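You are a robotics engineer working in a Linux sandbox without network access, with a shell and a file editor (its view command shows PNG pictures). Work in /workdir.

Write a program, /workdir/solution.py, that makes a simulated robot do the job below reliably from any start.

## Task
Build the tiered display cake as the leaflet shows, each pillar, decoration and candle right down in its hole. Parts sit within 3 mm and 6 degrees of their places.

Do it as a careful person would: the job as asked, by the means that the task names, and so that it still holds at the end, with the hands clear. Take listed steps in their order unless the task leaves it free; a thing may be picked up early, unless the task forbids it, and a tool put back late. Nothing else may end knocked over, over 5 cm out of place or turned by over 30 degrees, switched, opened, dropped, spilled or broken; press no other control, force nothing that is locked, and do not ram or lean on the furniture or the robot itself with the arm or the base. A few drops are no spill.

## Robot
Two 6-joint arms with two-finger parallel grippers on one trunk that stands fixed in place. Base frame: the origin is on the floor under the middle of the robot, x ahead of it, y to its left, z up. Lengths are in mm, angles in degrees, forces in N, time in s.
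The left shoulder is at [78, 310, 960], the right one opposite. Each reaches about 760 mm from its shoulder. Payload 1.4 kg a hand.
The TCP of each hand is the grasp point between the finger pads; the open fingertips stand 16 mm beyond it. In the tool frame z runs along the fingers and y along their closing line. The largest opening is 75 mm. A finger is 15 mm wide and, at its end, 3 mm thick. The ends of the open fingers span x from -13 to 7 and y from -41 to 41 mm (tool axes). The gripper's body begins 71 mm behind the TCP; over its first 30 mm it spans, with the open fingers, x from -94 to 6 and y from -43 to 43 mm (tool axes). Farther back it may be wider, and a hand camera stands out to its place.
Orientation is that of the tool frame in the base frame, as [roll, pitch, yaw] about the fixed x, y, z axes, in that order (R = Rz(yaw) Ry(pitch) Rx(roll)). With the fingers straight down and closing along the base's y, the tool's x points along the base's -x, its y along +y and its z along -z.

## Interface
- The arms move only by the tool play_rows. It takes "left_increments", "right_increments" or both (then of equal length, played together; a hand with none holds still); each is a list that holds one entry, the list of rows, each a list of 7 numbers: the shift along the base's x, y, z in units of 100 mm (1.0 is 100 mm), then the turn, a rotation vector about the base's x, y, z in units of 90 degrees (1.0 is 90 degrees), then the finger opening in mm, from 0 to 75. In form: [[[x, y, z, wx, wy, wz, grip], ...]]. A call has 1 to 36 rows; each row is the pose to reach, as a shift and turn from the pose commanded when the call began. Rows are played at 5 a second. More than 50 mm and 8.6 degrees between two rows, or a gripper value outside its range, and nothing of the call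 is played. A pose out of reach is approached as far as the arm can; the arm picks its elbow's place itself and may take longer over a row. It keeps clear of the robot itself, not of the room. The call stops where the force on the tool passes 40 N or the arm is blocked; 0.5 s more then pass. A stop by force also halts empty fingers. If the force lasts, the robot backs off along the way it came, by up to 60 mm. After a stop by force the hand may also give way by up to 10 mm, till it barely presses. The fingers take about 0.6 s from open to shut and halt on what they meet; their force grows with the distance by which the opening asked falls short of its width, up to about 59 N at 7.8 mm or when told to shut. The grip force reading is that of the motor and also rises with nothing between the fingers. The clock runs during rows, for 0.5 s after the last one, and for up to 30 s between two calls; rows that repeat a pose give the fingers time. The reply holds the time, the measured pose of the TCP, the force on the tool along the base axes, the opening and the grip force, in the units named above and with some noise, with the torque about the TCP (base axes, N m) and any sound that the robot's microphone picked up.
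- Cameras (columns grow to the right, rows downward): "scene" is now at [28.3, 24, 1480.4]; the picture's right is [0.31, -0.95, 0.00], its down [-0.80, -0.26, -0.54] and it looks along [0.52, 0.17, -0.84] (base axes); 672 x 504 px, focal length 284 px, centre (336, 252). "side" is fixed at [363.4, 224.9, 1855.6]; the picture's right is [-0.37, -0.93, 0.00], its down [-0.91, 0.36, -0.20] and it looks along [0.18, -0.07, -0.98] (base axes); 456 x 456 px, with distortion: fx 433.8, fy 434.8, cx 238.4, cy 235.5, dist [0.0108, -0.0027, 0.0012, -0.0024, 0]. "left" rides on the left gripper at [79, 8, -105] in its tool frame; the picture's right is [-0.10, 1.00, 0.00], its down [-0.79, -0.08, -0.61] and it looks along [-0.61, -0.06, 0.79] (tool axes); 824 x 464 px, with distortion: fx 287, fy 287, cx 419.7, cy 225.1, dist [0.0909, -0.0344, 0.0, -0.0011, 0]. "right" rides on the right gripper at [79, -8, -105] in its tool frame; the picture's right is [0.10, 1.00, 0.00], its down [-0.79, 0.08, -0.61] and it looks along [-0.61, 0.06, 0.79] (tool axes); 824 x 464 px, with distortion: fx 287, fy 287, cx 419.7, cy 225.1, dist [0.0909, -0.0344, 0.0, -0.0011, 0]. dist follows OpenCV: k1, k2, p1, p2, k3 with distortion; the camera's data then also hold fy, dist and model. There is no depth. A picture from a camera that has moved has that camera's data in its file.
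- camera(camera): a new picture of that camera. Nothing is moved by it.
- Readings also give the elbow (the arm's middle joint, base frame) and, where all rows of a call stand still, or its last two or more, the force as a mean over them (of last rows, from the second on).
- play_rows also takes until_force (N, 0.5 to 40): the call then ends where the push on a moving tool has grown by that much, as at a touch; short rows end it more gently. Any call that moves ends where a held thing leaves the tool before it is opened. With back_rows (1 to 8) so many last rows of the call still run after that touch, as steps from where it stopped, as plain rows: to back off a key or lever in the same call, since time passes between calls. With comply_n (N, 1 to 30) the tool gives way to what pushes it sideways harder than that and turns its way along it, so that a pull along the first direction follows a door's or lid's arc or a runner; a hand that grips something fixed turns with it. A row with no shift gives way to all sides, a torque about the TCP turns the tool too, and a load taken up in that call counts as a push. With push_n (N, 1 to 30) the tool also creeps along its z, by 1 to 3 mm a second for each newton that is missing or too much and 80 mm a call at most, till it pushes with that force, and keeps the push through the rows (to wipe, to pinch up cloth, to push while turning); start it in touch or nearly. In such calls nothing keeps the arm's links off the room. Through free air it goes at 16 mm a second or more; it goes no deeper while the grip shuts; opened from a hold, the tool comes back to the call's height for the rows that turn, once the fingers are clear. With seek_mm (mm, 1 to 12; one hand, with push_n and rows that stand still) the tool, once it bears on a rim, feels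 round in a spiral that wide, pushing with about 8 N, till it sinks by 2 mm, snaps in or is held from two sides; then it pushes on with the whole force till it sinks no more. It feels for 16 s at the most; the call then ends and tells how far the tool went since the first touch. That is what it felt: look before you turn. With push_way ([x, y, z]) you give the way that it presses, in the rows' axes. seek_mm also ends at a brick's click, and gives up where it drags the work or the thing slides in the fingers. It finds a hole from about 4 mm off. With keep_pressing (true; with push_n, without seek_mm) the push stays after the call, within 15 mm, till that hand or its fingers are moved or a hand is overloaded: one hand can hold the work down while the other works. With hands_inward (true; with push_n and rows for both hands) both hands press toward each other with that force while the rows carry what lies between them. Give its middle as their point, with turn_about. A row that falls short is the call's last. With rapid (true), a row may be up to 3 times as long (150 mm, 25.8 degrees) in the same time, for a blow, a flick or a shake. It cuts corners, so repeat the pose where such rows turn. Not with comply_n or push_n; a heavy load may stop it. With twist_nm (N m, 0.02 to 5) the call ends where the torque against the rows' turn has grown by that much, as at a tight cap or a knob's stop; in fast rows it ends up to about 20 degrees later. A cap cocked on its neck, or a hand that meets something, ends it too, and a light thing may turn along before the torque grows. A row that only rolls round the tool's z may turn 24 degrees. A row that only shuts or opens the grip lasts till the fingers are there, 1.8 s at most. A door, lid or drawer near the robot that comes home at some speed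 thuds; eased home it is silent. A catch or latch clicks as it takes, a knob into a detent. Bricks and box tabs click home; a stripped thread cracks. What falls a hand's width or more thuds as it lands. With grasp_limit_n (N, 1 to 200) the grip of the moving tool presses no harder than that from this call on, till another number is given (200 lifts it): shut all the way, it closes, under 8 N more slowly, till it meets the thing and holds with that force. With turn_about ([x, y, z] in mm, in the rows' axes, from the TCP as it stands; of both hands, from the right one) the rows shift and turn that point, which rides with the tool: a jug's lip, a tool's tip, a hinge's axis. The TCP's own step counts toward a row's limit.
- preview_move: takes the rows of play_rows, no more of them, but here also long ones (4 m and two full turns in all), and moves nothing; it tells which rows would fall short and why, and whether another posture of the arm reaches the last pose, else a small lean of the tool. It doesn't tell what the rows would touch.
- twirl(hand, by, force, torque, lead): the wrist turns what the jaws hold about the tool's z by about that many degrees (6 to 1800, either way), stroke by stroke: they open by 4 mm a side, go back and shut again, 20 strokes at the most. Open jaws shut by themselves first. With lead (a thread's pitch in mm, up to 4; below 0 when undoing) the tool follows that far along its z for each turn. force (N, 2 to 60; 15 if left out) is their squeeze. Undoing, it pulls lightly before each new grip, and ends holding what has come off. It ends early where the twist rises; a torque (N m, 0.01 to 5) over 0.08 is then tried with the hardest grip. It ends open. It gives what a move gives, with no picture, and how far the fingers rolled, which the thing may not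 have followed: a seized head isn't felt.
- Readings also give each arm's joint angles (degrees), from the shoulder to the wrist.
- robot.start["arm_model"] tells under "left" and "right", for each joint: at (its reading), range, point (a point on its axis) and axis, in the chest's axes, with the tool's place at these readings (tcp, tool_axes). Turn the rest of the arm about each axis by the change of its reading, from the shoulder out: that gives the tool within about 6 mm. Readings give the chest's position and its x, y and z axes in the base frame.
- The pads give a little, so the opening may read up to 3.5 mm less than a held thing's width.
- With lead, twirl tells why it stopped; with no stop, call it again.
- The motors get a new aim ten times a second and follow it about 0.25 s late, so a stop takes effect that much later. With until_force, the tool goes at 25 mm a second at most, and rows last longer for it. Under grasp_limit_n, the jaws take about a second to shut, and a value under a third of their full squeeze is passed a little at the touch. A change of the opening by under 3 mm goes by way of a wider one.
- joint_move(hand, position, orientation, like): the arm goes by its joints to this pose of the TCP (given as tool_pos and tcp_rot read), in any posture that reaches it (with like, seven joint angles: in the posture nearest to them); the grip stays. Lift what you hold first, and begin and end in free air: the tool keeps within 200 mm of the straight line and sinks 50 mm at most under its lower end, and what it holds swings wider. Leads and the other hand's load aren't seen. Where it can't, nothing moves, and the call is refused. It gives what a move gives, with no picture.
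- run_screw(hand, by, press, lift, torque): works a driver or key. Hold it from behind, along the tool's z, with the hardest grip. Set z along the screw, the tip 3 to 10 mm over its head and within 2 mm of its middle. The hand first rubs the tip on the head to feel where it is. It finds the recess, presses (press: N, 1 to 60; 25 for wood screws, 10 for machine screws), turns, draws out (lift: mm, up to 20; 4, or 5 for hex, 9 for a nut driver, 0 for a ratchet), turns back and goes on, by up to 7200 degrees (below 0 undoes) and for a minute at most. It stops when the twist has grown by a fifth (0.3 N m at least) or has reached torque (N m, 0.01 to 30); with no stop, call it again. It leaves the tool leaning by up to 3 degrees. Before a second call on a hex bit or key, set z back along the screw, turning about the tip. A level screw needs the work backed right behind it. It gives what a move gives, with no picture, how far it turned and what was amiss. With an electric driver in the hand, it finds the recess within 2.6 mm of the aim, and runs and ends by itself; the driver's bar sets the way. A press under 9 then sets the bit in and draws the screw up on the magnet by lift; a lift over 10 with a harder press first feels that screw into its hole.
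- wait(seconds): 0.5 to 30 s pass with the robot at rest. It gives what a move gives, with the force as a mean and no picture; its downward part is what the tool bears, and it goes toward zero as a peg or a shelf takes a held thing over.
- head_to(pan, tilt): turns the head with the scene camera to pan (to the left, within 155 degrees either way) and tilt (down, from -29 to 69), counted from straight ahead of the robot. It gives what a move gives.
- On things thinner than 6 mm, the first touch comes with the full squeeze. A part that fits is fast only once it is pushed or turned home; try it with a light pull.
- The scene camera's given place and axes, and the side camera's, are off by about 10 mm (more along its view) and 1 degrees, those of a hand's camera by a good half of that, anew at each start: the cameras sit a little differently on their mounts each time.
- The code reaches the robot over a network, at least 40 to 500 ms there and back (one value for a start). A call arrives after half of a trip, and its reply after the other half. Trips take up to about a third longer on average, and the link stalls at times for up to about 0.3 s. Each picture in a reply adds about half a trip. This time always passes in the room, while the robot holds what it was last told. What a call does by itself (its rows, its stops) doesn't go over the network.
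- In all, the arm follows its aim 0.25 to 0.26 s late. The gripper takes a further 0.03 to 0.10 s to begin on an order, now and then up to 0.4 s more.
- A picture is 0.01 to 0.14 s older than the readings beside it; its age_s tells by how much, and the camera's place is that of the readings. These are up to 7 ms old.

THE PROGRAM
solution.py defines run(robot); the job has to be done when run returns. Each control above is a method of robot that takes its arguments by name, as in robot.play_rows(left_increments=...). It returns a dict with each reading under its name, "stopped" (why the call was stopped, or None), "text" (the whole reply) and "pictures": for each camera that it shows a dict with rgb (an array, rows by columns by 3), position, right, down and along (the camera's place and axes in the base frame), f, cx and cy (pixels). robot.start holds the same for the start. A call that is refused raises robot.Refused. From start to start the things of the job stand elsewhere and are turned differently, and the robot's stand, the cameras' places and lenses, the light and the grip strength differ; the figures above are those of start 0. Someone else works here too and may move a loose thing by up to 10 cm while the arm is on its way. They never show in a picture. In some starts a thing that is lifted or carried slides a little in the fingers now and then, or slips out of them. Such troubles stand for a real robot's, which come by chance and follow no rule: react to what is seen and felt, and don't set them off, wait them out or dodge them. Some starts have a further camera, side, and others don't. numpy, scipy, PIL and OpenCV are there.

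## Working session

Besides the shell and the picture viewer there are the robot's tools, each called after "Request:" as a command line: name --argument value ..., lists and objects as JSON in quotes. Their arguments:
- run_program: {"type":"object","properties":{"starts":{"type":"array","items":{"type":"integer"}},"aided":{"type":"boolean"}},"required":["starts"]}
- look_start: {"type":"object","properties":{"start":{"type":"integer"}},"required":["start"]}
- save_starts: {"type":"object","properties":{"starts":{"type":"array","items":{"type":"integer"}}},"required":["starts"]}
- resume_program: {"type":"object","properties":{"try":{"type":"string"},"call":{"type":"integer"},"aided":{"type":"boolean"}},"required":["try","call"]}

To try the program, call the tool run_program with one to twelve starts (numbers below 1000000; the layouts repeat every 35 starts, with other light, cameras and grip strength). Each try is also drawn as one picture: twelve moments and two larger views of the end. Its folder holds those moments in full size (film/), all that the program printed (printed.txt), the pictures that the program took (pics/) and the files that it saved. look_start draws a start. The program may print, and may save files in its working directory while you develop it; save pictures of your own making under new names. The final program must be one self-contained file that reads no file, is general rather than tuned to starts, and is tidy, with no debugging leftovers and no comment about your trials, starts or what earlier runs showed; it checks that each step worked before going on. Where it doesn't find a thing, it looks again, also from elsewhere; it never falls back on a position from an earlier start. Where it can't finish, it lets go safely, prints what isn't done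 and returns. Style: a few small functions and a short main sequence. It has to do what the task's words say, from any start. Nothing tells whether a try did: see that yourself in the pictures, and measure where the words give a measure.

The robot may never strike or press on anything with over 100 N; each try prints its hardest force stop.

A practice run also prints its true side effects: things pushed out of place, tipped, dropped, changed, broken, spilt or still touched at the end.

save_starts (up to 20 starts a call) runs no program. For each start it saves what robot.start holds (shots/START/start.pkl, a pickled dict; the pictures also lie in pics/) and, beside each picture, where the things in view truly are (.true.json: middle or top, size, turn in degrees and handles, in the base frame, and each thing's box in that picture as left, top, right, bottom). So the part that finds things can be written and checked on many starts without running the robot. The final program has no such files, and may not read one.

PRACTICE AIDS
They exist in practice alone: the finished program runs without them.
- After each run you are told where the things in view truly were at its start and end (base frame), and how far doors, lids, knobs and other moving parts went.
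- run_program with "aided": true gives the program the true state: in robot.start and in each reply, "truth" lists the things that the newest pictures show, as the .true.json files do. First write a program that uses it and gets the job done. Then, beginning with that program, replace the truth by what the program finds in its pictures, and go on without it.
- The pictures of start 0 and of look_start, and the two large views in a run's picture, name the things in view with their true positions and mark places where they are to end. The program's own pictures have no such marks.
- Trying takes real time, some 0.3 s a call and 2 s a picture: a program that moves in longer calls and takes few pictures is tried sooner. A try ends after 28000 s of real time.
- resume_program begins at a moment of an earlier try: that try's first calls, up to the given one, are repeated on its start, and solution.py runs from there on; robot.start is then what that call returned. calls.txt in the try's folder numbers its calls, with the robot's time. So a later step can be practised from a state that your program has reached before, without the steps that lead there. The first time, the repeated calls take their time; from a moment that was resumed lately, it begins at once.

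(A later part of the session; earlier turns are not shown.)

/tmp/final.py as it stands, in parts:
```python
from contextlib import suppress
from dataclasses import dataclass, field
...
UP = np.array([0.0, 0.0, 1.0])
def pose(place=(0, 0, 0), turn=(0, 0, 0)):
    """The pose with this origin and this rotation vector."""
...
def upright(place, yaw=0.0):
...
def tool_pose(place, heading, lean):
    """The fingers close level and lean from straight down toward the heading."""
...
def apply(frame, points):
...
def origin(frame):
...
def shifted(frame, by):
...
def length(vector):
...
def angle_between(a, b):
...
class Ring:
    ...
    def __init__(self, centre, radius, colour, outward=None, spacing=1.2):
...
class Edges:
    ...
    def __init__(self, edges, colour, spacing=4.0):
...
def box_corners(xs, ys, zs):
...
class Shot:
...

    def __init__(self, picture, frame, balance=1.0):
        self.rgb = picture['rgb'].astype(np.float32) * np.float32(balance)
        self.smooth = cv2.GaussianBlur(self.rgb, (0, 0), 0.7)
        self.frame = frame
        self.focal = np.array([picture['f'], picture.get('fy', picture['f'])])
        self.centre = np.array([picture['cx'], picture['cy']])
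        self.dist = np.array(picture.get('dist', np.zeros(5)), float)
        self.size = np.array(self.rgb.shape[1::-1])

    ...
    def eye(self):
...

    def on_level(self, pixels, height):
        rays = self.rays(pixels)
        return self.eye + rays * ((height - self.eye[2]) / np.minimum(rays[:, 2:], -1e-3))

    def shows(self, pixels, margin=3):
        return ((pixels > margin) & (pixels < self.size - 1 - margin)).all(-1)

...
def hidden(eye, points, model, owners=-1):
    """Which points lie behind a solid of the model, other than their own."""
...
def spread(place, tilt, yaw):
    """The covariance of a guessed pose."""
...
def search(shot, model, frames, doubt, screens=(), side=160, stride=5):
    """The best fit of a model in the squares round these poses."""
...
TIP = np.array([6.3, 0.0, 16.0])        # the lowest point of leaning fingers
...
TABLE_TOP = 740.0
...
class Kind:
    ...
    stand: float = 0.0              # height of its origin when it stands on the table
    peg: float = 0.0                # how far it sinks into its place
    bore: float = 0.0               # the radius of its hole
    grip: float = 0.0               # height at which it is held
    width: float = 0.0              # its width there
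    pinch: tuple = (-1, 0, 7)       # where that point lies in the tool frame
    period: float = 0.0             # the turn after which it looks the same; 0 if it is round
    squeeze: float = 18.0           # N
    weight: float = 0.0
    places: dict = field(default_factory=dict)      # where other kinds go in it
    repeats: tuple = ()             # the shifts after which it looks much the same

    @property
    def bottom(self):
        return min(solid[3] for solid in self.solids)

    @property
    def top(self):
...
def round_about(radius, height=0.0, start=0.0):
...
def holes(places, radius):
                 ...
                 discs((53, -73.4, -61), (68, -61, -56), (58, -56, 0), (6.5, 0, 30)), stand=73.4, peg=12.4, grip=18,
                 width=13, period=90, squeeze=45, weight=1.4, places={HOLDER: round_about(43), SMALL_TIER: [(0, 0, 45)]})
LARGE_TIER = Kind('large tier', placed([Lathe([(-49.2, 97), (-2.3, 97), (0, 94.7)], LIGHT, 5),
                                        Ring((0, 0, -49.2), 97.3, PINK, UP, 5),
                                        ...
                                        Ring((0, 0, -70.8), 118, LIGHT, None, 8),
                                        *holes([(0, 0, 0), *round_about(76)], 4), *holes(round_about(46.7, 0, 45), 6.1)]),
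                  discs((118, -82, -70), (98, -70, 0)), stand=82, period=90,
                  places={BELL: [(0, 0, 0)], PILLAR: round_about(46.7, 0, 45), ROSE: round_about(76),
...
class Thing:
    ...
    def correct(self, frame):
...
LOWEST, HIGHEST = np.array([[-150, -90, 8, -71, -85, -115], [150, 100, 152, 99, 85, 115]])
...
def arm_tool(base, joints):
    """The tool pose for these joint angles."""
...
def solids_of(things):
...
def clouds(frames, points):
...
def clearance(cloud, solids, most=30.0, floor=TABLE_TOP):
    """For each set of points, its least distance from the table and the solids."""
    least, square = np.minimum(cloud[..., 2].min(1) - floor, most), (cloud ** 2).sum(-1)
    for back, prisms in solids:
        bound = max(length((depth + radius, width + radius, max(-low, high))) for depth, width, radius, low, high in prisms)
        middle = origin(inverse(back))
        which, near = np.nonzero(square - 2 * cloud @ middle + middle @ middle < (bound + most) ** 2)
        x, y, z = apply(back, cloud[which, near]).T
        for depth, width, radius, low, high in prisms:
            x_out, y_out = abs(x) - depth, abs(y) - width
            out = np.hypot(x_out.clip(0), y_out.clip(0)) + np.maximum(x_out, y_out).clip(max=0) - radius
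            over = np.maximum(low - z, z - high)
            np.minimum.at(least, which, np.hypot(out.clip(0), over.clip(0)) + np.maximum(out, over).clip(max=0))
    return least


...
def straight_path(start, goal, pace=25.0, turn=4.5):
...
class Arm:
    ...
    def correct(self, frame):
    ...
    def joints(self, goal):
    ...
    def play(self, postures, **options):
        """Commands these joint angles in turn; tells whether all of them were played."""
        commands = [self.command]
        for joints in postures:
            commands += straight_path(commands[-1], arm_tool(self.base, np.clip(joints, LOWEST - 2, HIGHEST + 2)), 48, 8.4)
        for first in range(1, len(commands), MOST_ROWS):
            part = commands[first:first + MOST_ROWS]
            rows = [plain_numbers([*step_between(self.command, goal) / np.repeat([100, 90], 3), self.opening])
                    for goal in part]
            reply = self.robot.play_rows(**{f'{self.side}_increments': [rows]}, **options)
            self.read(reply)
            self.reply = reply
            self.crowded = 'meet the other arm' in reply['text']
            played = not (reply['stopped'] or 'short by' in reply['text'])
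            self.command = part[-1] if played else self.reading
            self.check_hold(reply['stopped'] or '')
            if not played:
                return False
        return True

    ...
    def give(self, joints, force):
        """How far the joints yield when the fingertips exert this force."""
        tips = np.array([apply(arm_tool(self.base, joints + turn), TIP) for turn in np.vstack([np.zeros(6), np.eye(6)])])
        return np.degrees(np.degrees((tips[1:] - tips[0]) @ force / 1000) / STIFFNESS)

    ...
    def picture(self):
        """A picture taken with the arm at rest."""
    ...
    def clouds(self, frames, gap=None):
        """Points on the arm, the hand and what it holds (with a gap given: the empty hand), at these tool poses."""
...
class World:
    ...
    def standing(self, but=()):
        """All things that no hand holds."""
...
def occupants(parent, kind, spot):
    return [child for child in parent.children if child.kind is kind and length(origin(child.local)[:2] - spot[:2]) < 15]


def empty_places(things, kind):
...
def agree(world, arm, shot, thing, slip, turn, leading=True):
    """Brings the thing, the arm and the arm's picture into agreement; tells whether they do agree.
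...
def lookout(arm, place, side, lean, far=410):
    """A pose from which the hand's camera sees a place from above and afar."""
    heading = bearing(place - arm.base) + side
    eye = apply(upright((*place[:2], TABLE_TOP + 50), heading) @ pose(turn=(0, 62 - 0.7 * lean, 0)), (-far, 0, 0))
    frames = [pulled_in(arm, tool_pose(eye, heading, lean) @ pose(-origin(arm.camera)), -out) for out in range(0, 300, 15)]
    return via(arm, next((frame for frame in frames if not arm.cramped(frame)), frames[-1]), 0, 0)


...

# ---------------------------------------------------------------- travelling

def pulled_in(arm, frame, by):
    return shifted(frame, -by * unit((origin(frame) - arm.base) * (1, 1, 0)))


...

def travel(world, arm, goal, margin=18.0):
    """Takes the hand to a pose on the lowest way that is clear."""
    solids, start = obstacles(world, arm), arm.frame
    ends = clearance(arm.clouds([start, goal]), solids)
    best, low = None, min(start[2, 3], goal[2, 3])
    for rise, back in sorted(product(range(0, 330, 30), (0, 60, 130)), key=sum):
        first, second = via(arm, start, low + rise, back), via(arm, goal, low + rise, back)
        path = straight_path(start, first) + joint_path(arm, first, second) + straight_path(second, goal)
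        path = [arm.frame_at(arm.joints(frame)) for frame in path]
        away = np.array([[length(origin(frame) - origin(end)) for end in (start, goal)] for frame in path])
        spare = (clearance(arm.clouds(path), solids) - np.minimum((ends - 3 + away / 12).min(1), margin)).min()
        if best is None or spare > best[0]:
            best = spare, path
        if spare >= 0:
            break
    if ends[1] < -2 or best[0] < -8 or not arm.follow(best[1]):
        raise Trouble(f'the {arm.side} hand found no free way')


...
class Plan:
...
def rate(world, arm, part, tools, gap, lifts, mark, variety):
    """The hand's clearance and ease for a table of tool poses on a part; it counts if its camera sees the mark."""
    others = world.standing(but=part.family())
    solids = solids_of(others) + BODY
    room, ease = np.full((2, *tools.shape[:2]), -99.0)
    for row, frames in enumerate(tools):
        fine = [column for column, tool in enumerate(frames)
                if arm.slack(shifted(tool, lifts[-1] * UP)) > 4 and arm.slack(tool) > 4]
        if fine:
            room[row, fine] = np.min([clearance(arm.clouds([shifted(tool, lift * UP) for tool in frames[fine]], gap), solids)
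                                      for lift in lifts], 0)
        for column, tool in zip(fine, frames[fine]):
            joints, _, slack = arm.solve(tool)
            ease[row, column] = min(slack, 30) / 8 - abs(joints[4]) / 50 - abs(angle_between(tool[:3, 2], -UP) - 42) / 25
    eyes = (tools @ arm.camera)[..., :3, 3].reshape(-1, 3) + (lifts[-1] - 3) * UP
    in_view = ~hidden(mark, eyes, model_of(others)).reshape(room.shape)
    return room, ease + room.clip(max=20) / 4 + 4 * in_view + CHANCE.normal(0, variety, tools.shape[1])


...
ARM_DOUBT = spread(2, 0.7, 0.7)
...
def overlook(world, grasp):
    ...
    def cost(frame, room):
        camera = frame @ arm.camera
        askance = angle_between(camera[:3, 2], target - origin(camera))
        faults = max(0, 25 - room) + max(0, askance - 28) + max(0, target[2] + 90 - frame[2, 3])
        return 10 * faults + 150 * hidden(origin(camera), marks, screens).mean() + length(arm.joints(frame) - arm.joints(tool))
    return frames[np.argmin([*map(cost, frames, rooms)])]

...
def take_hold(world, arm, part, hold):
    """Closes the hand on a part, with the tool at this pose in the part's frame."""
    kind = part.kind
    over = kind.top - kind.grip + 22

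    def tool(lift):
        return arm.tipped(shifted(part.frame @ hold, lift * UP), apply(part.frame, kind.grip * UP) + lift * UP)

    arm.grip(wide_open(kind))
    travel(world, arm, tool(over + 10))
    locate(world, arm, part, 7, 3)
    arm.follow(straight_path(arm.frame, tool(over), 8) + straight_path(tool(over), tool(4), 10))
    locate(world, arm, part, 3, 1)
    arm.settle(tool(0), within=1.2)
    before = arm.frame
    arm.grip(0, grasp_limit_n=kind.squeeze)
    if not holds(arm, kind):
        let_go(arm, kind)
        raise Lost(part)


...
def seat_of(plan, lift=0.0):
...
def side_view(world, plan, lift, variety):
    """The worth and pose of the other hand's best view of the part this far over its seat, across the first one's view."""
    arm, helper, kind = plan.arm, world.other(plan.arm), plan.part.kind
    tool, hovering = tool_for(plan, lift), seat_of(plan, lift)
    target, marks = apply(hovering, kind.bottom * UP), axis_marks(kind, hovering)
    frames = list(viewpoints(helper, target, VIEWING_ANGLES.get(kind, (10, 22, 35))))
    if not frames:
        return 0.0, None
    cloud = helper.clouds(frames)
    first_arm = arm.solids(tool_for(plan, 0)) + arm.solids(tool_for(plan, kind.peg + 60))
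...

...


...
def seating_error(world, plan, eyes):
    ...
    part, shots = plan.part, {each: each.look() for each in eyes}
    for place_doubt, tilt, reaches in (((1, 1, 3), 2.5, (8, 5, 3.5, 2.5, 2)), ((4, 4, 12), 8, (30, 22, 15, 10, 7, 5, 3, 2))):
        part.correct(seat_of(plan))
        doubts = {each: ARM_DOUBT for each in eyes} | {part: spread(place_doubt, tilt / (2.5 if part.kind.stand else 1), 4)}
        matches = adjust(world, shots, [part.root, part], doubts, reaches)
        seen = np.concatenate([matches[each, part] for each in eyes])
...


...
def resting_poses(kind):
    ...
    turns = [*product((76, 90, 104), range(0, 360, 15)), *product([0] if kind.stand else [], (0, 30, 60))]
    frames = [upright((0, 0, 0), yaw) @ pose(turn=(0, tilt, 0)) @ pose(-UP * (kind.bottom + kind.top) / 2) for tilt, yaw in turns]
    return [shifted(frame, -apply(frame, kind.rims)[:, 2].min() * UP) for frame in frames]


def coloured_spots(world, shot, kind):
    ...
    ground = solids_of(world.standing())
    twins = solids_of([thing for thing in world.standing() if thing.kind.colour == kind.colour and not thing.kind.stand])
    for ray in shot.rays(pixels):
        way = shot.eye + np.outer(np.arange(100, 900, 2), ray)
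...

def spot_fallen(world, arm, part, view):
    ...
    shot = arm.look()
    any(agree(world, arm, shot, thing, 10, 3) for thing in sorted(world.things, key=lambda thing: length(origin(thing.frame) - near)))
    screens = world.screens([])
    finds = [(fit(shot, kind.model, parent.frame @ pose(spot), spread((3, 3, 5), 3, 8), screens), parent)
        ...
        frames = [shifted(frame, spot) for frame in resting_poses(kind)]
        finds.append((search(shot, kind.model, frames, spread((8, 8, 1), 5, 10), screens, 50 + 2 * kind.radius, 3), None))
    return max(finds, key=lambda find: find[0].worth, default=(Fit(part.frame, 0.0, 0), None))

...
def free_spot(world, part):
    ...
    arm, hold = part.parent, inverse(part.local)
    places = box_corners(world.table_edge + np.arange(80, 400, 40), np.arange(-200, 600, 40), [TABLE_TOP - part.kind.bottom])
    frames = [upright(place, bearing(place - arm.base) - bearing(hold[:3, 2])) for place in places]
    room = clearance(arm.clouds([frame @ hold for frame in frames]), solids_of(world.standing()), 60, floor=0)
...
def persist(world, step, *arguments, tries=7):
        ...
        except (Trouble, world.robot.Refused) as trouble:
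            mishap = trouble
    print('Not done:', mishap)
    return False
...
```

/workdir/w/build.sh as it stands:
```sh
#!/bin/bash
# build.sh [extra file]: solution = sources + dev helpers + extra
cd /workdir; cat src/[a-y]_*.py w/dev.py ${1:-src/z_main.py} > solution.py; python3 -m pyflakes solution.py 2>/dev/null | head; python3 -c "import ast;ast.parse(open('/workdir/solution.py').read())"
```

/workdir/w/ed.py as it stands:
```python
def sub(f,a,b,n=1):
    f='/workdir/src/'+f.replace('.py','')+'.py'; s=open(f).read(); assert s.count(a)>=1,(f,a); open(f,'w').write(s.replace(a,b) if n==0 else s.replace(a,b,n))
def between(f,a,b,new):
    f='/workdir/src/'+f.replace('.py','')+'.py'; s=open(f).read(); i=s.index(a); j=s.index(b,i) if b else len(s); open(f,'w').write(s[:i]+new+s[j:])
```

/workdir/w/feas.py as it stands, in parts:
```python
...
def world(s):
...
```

```bash
cd /workdir/w; cat > t.py <<'EOF'
from ed import *
sub('c_vision','''    def __init__(self, picture, frame, balance=1.0):
        self.rgb = picture['rgb'].astype(np.float32) * np.float32(balance)
''','''    def __init__(self, picture, frame):
        self.rgb = picture['rgb'].astype(np.float32)
''')
between('c_vision','    def on_level(','    def shows(','')
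sub('d_things','''width=13, period=90, squeeze=45, weight=1.4, places={''','''width=13, period=90, squeeze=45, weight=1.4,
                 places={''')
sub('d_things','''*holes([(0, 0, 0), *round_about(76)], 4), *holes(round''','''*holes([(0, 0, 0), *round_about(76)], 4),
                                        *holes(round''')
sub('d_things','''    weight: float = 0.0
''','''    weight: float = 0.0             # N
''')
sub('e_room','''        bound = max(length((depth + radius, width + radius, max(-low, high))) for depth, width, radius, low, high in prisms)
''','''        bound = max(length((depth + radius, width + radius, max(-low, high)))
                    for depth, width, radius, low, high in prisms)
''')
sub('f_arm','''            commands += straight_path(commands[-1], arm_tool(self.base, np.clip(joints, LOWEST - 2, HIGHEST + 2)), 48, 8.4)
''','''            tool = arm_tool(self.base, np.clip(joints, LOWEST - 2, HIGHEST + 2))
            commands += straight_path(commands[-1], tool, 48, 8.4)
''')
sub('f_arm','self.reply = reply\n','self.reply = reply  # DEV\n')
sub('f_arm','''        tips = np.array([apply(arm_tool(self.base, joints + turn), TIP) for turn in np.vstack([np.zeros(6), np.eye(6)])])
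''','''        turns = np.vstack([np.zeros(6), np.eye(6)])
        tips = np.array([apply(arm_tool(self.base, joints + turn), TIP) for turn in turns])
''')
sub('g_world','''    return [child for child in parent.children if child.kind is kind and length(origin(child.local)[:2] - spot[:2]) < 15]
''','''    return [child for child in parent.children
            if child.kind is kind and length(origin(child.local)[:2] - spot[:2]) < 15]
''')
sub('g_world','''    frames = [pulled_in(arm, tool_pose(eye, heading, lean) @ pose(-origin(arm.camera)), -out) for out in range(0, 300, 15)]
''','''    tool = tool_pose(eye, heading, lean) @ pose(-origin(arm.camera))
    frames = [pulled_in(arm, tool, -out) for out in range(0, 300, 15)]
''')
sub('g_world','def travel(world, arm, goal, margin=18.0):','def travel(world, arm, goal):')
sub('g_world','.min(1), margin)).min()','.min(1), BERTH)).min()')
sub('g_world','''# ---------------------------------------------------------------- travelling
''','''# ---------------------------------------------------------------- travelling

BERTH = 18.0        # how far a travelling arm keeps from things

''')
sub('h_plan','''            room[row, fine] = np.min([clearance(arm.clouds([shifted(tool, lift * UP) for tool in frames[fine]], gap), solids)
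                                      for lift in lifts], 0)
''','''            levels = [[shifted(tool, lift * UP) for tool in frames[fine]] for lift in lifts]
            room[row, fine] = np.min([clearance(arm.clouds(lifted, gap), solids) for lifted in levels], 0)
''')
sub('h_plan','''            ease[row, column] = min(slack, 30) / 8 - abs(joints[4]) / 50 - abs(angle_between(tool[:3, 2], -UP) - 42) / 25
''','''            lean = angle_between(tool[:3, 2], -UP)
            ease[row, column] = min(slack, 30) / 8 - abs(joints[4]) / 50 - abs(lean - 42) / 25
''')
sub('i_pick','''        return 10 * faults + 150 * hidden(origin(camera), marks, screens).mean() + length(arm.joints(frame) - arm.joints(tool))
''','''        unseen = hidden(origin(camera), marks, screens).mean()
        return 10 * faults + 150 * unseen + length(arm.joints(frame) - arm.joints(tool))
''')
sub('i_pick','''    before = arm.frame
''','''    before = arm.frame  # DEV
''')
sub('j_place','''"""The worth and pose of the other hand's best view of the part this far over its seat, across the first one's view."""''',
 '''"""The worth and pose of the other hand's best crosswise view of the part this far over its seat."""''')
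sub('j_place','''    for place_doubt, tilt, reaches in (((1, 1, 3), 2.5, (8, 5, 3.5, 2.5, 2)), ((4, 4, 12), 8, (30, 22, 15, 10, 7, 5, 3, 2))):
        part.correct(seat_of(plan))
        doubts = {each: ARM_DOUBT for each in eyes} | {part: spread(place_doubt, tilt / (2.5 if part.kind.stand else 1), 4)}
''','''    narrow, wide = ((1, 1, 3), 2.5, (8, 5, 3.5, 2.5, 2)), ((4, 4, 12), 8, (30, 22, 15, 10, 7, 5, 3, 2))
    for place_doubt, tilt, reaches in (narrow, wide):
        part.correct(seat_of(plan))
        doubts = {each: ARM_DOUBT for each in eyes}
        doubts[part] = spread(place_doubt, tilt / (2.5 if part.kind.stand else 1), 4)
''')
sub('k_fallen','''    frames = [upright((0, 0, 0), yaw) @ pose(turn=(0, tilt, 0)) @ pose(-UP * (kind.bottom + kind.top) / 2) for tilt, yaw in turns]
''','''    centred = pose(-UP * (kind.bottom + kind.top) / 2)
    frames = [upright((0, 0, 0), yaw) @ pose(turn=(0, tilt, 0)) @ centred for tilt, yaw in turns]
''')
sub('k_fallen','''    twins = solids_of([thing for thing in world.standing() if thing.kind.colour == kind.colour and not thing.kind.stand])
''','''    twins = solids_of(thing for thing in world.standing() if thing.kind.colour == kind.colour and not thing.kind.stand)
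''')
sub('k_fallen','''    any(agree(world, arm, shot, thing, 10, 3) for thing in sorted(world.things, key=lambda thing: length(origin(thing.frame) - near)))
''','''    for landmark in sorted(world.things, key=lambda thing: length(origin(thing.frame) - near)):
        if agree(world, arm, shot, landmark, 10, 3):
            break
''')
sub('k_fallen','''        finds.append((search(shot, kind.model, frames, spread((8, 8, 1), 5, 10), screens, 50 + 2 * kind.radius, 3), None))
''','''        found = search(shot, kind.model, frames, spread((8, 8, 1), 5, 10), screens, 50 + 2 * kind.radius, 3)
        finds.append((found, None))
''')
sub('l_recover','''    places = box_corners(world.table_edge + np.arange(80, 400, 40), np.arange(-200, 600, 40), [TABLE_TOP - part.kind.bottom])
''','''    height = TABLE_TOP - part.kind.bottom
    places = box_corners(world.table_edge + np.arange(80, 400, 40), np.arange(-200, 600, 40), [height])
''')
sub('l_recover','''            mishap = trouble
''','''            print('Mishap:', trouble)
            mishap = trouble
''')
sub('a_geometry','from contextlib import suppress','''"""Builds the tiered display cake in the leaflet's order.

Things are found by fitting models of their outlines to the pictures. One hand holds
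each part while the cameras of both hands guide it into its hole and check its seat.
The cake is drawn within reach for the work, and pushed back to its place afterwards.
"""
from contextlib import suppress''')
EOF
python3 t.py; cd ..; python3 w/final.py /tmp/final.py; awk 'length>120{print FILENAME":"NR": "length": "$0}' /tmp/final.py; grep -n -i -E "LOG|SEEN\(|CHECK\(|DEV|trial|start [0-9]" /tmp/final.py; w/build.sh; time python3 w/dry.py solution.py 7; grep -E "TROUBLE|CHECK END" /tmp/dry/log.txt
```

```text
Mishap: the large tier could not be drawn near
calls 427 cpu 167
TROUBLE the large tier could not be drawn near
CHECK END call 735 sim 427 real 167 cpu 168
real	2m48.624s
user	2m47.368s
sys	0m0.813s
```

```bash
cd /workdir; python3 w/final.py; cp -r src w/src_040; time python3 w/dry.py solution.py 12; md5sum solution.py; sed -n '/the job$/,$p' solution.py
```

```text
Mishap: the large tier could not be drawn near
calls 424 cpu 140
7eff9df4d2a71f6df9c971291ba2ab2b  solution.py
# ---------------------------------------------------------------- the job

LEAFLET = {BELL: 1, PILLAR: 4, ROSE: 4, PINK_TIER: 1, SMALL_TIER: 1, HOLDER: 4, CANDLE: 4, HEART: 1}


def prepare(world, attempt):
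    for arm in world.arms:
        calibrate(arm)
        arm.follow(joint_path(arm, arm.frame, resting_pose(arm)))
    world.things = [world.cake, Thing(PINK_TIER), Thing(SMALL_TIER), full_rack(HIGH_RACK), full_rack(LOW_RACK)]
    margin = table_margin(survey(world, world.things), origin(world.cake.frame))
    for arm in (world.right, world.left):
        find_bias(world, arm, world.cake)
    world.table_edge = world.cake.frame[0, 3] - margin


def places_to_fill(world, kind):
    """The places on the cake that still lack a part of this kind, the farthest first."""
    return sorted(empty_places(world.cake.family(), kind),
                  key=lambda place: -length(apply(place[0].frame, place[1]) - world.left.base))


def fetch(world, kind, parent, spot, variety):
    """Picks up a part for this place; one that sits badly there is taken out again."""
    parts = occupants(parent, kind, spot) or [thing for thing in world.standing()
                                              if thing.kind is kind and thing.root is not world.cake]
    if not parts:
        raise Lost(Thing(kind, world.cake.frame), 'is missing')
    for _ in range(2):
        grasp = best_grasp(world, parts, parent.frame @ pose(spot), variety)
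        if grasp.room < -5:
            raise Lost(grasp.part, 'is out of reach')
        if stands_as_planned(world, grasp):
            break
    pick(world, grasp)


def install(world, attempt, kind, parent, spot):
    """Takes a part to its place; after two misses it is put back and taken anew."""
    variety = min(attempt / 2, 2)
    if world.held() and attempt % 2 == 0:
        put_back(world, world.held()[0])
    if not world.held():
        fetch(world, kind, parent, spot, variety)
    place(world, world.held()[0], parent, pose(spot), variety)


def leaning_candles(world):
    """Looks at the candles from two sides; gives those that lean."""
    seats = {thing: thing.local for thing in world.cake.family() if thing.kind is CANDLE}
    for arm in world.arms:
        find_again(world, arm, world.cake)
        shots = {arm: sight(world, arm, world.cake, 3, 1)}
        for candle in seats:
            adjust(world, shots, [candle], {candle: spread(1.5, 5, 1)})
    leaning = [candle for candle in seats if angle_between(candle.frame[:3, 2], UP) > 4.5]
    for candle in seats.keys() - leaning:
        candle.local = seats[candle]
    return leaning


def straighten_candles(world, attempt):
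    for candle in leaning_candles(world):
        persist(world, install, CANDLE, candle.parent, HOLDER.places[CANDLE][0], tries=3)


def build(world):
    """Follows the leaflet; tells whether it came to its end."""
    for kind in LEAFLET:
        for parent, spot in places_to_fill(world, kind):
            if not persist(world, install, kind, parent, spot):
                return False
            if kind is BELL:
                world.home = world.cake.frame
                persist(world, draw_near)
    return True


def finish(world, attempt):
    """Lets go of whatever is still held, and takes both hands away."""
    for part in world.held():
        if attempt < 2:
            put_back(world, part)
        else:
            set_down(world, part, free_spot(world, part))
    clear_hands(world)


def report(world):
    for kind, count in LEAFLET.items():
        missing = count - sum(thing.kind is kind for thing in world.cake.family())
        if missing:
            print(f'Not on the cake: {missing} x {kind.name}')


def run(robot):
    world = World(robot)
    if persist(world, prepare, tries=2) and build(world):
        persist(world, push_home, tries=3)
        persist(world, straighten_candles, tries=2)
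    persist(world, finish, tries=4)
    report(world)
real	2m20.431s
user	2m23.378s
sys	0m0.421s
```

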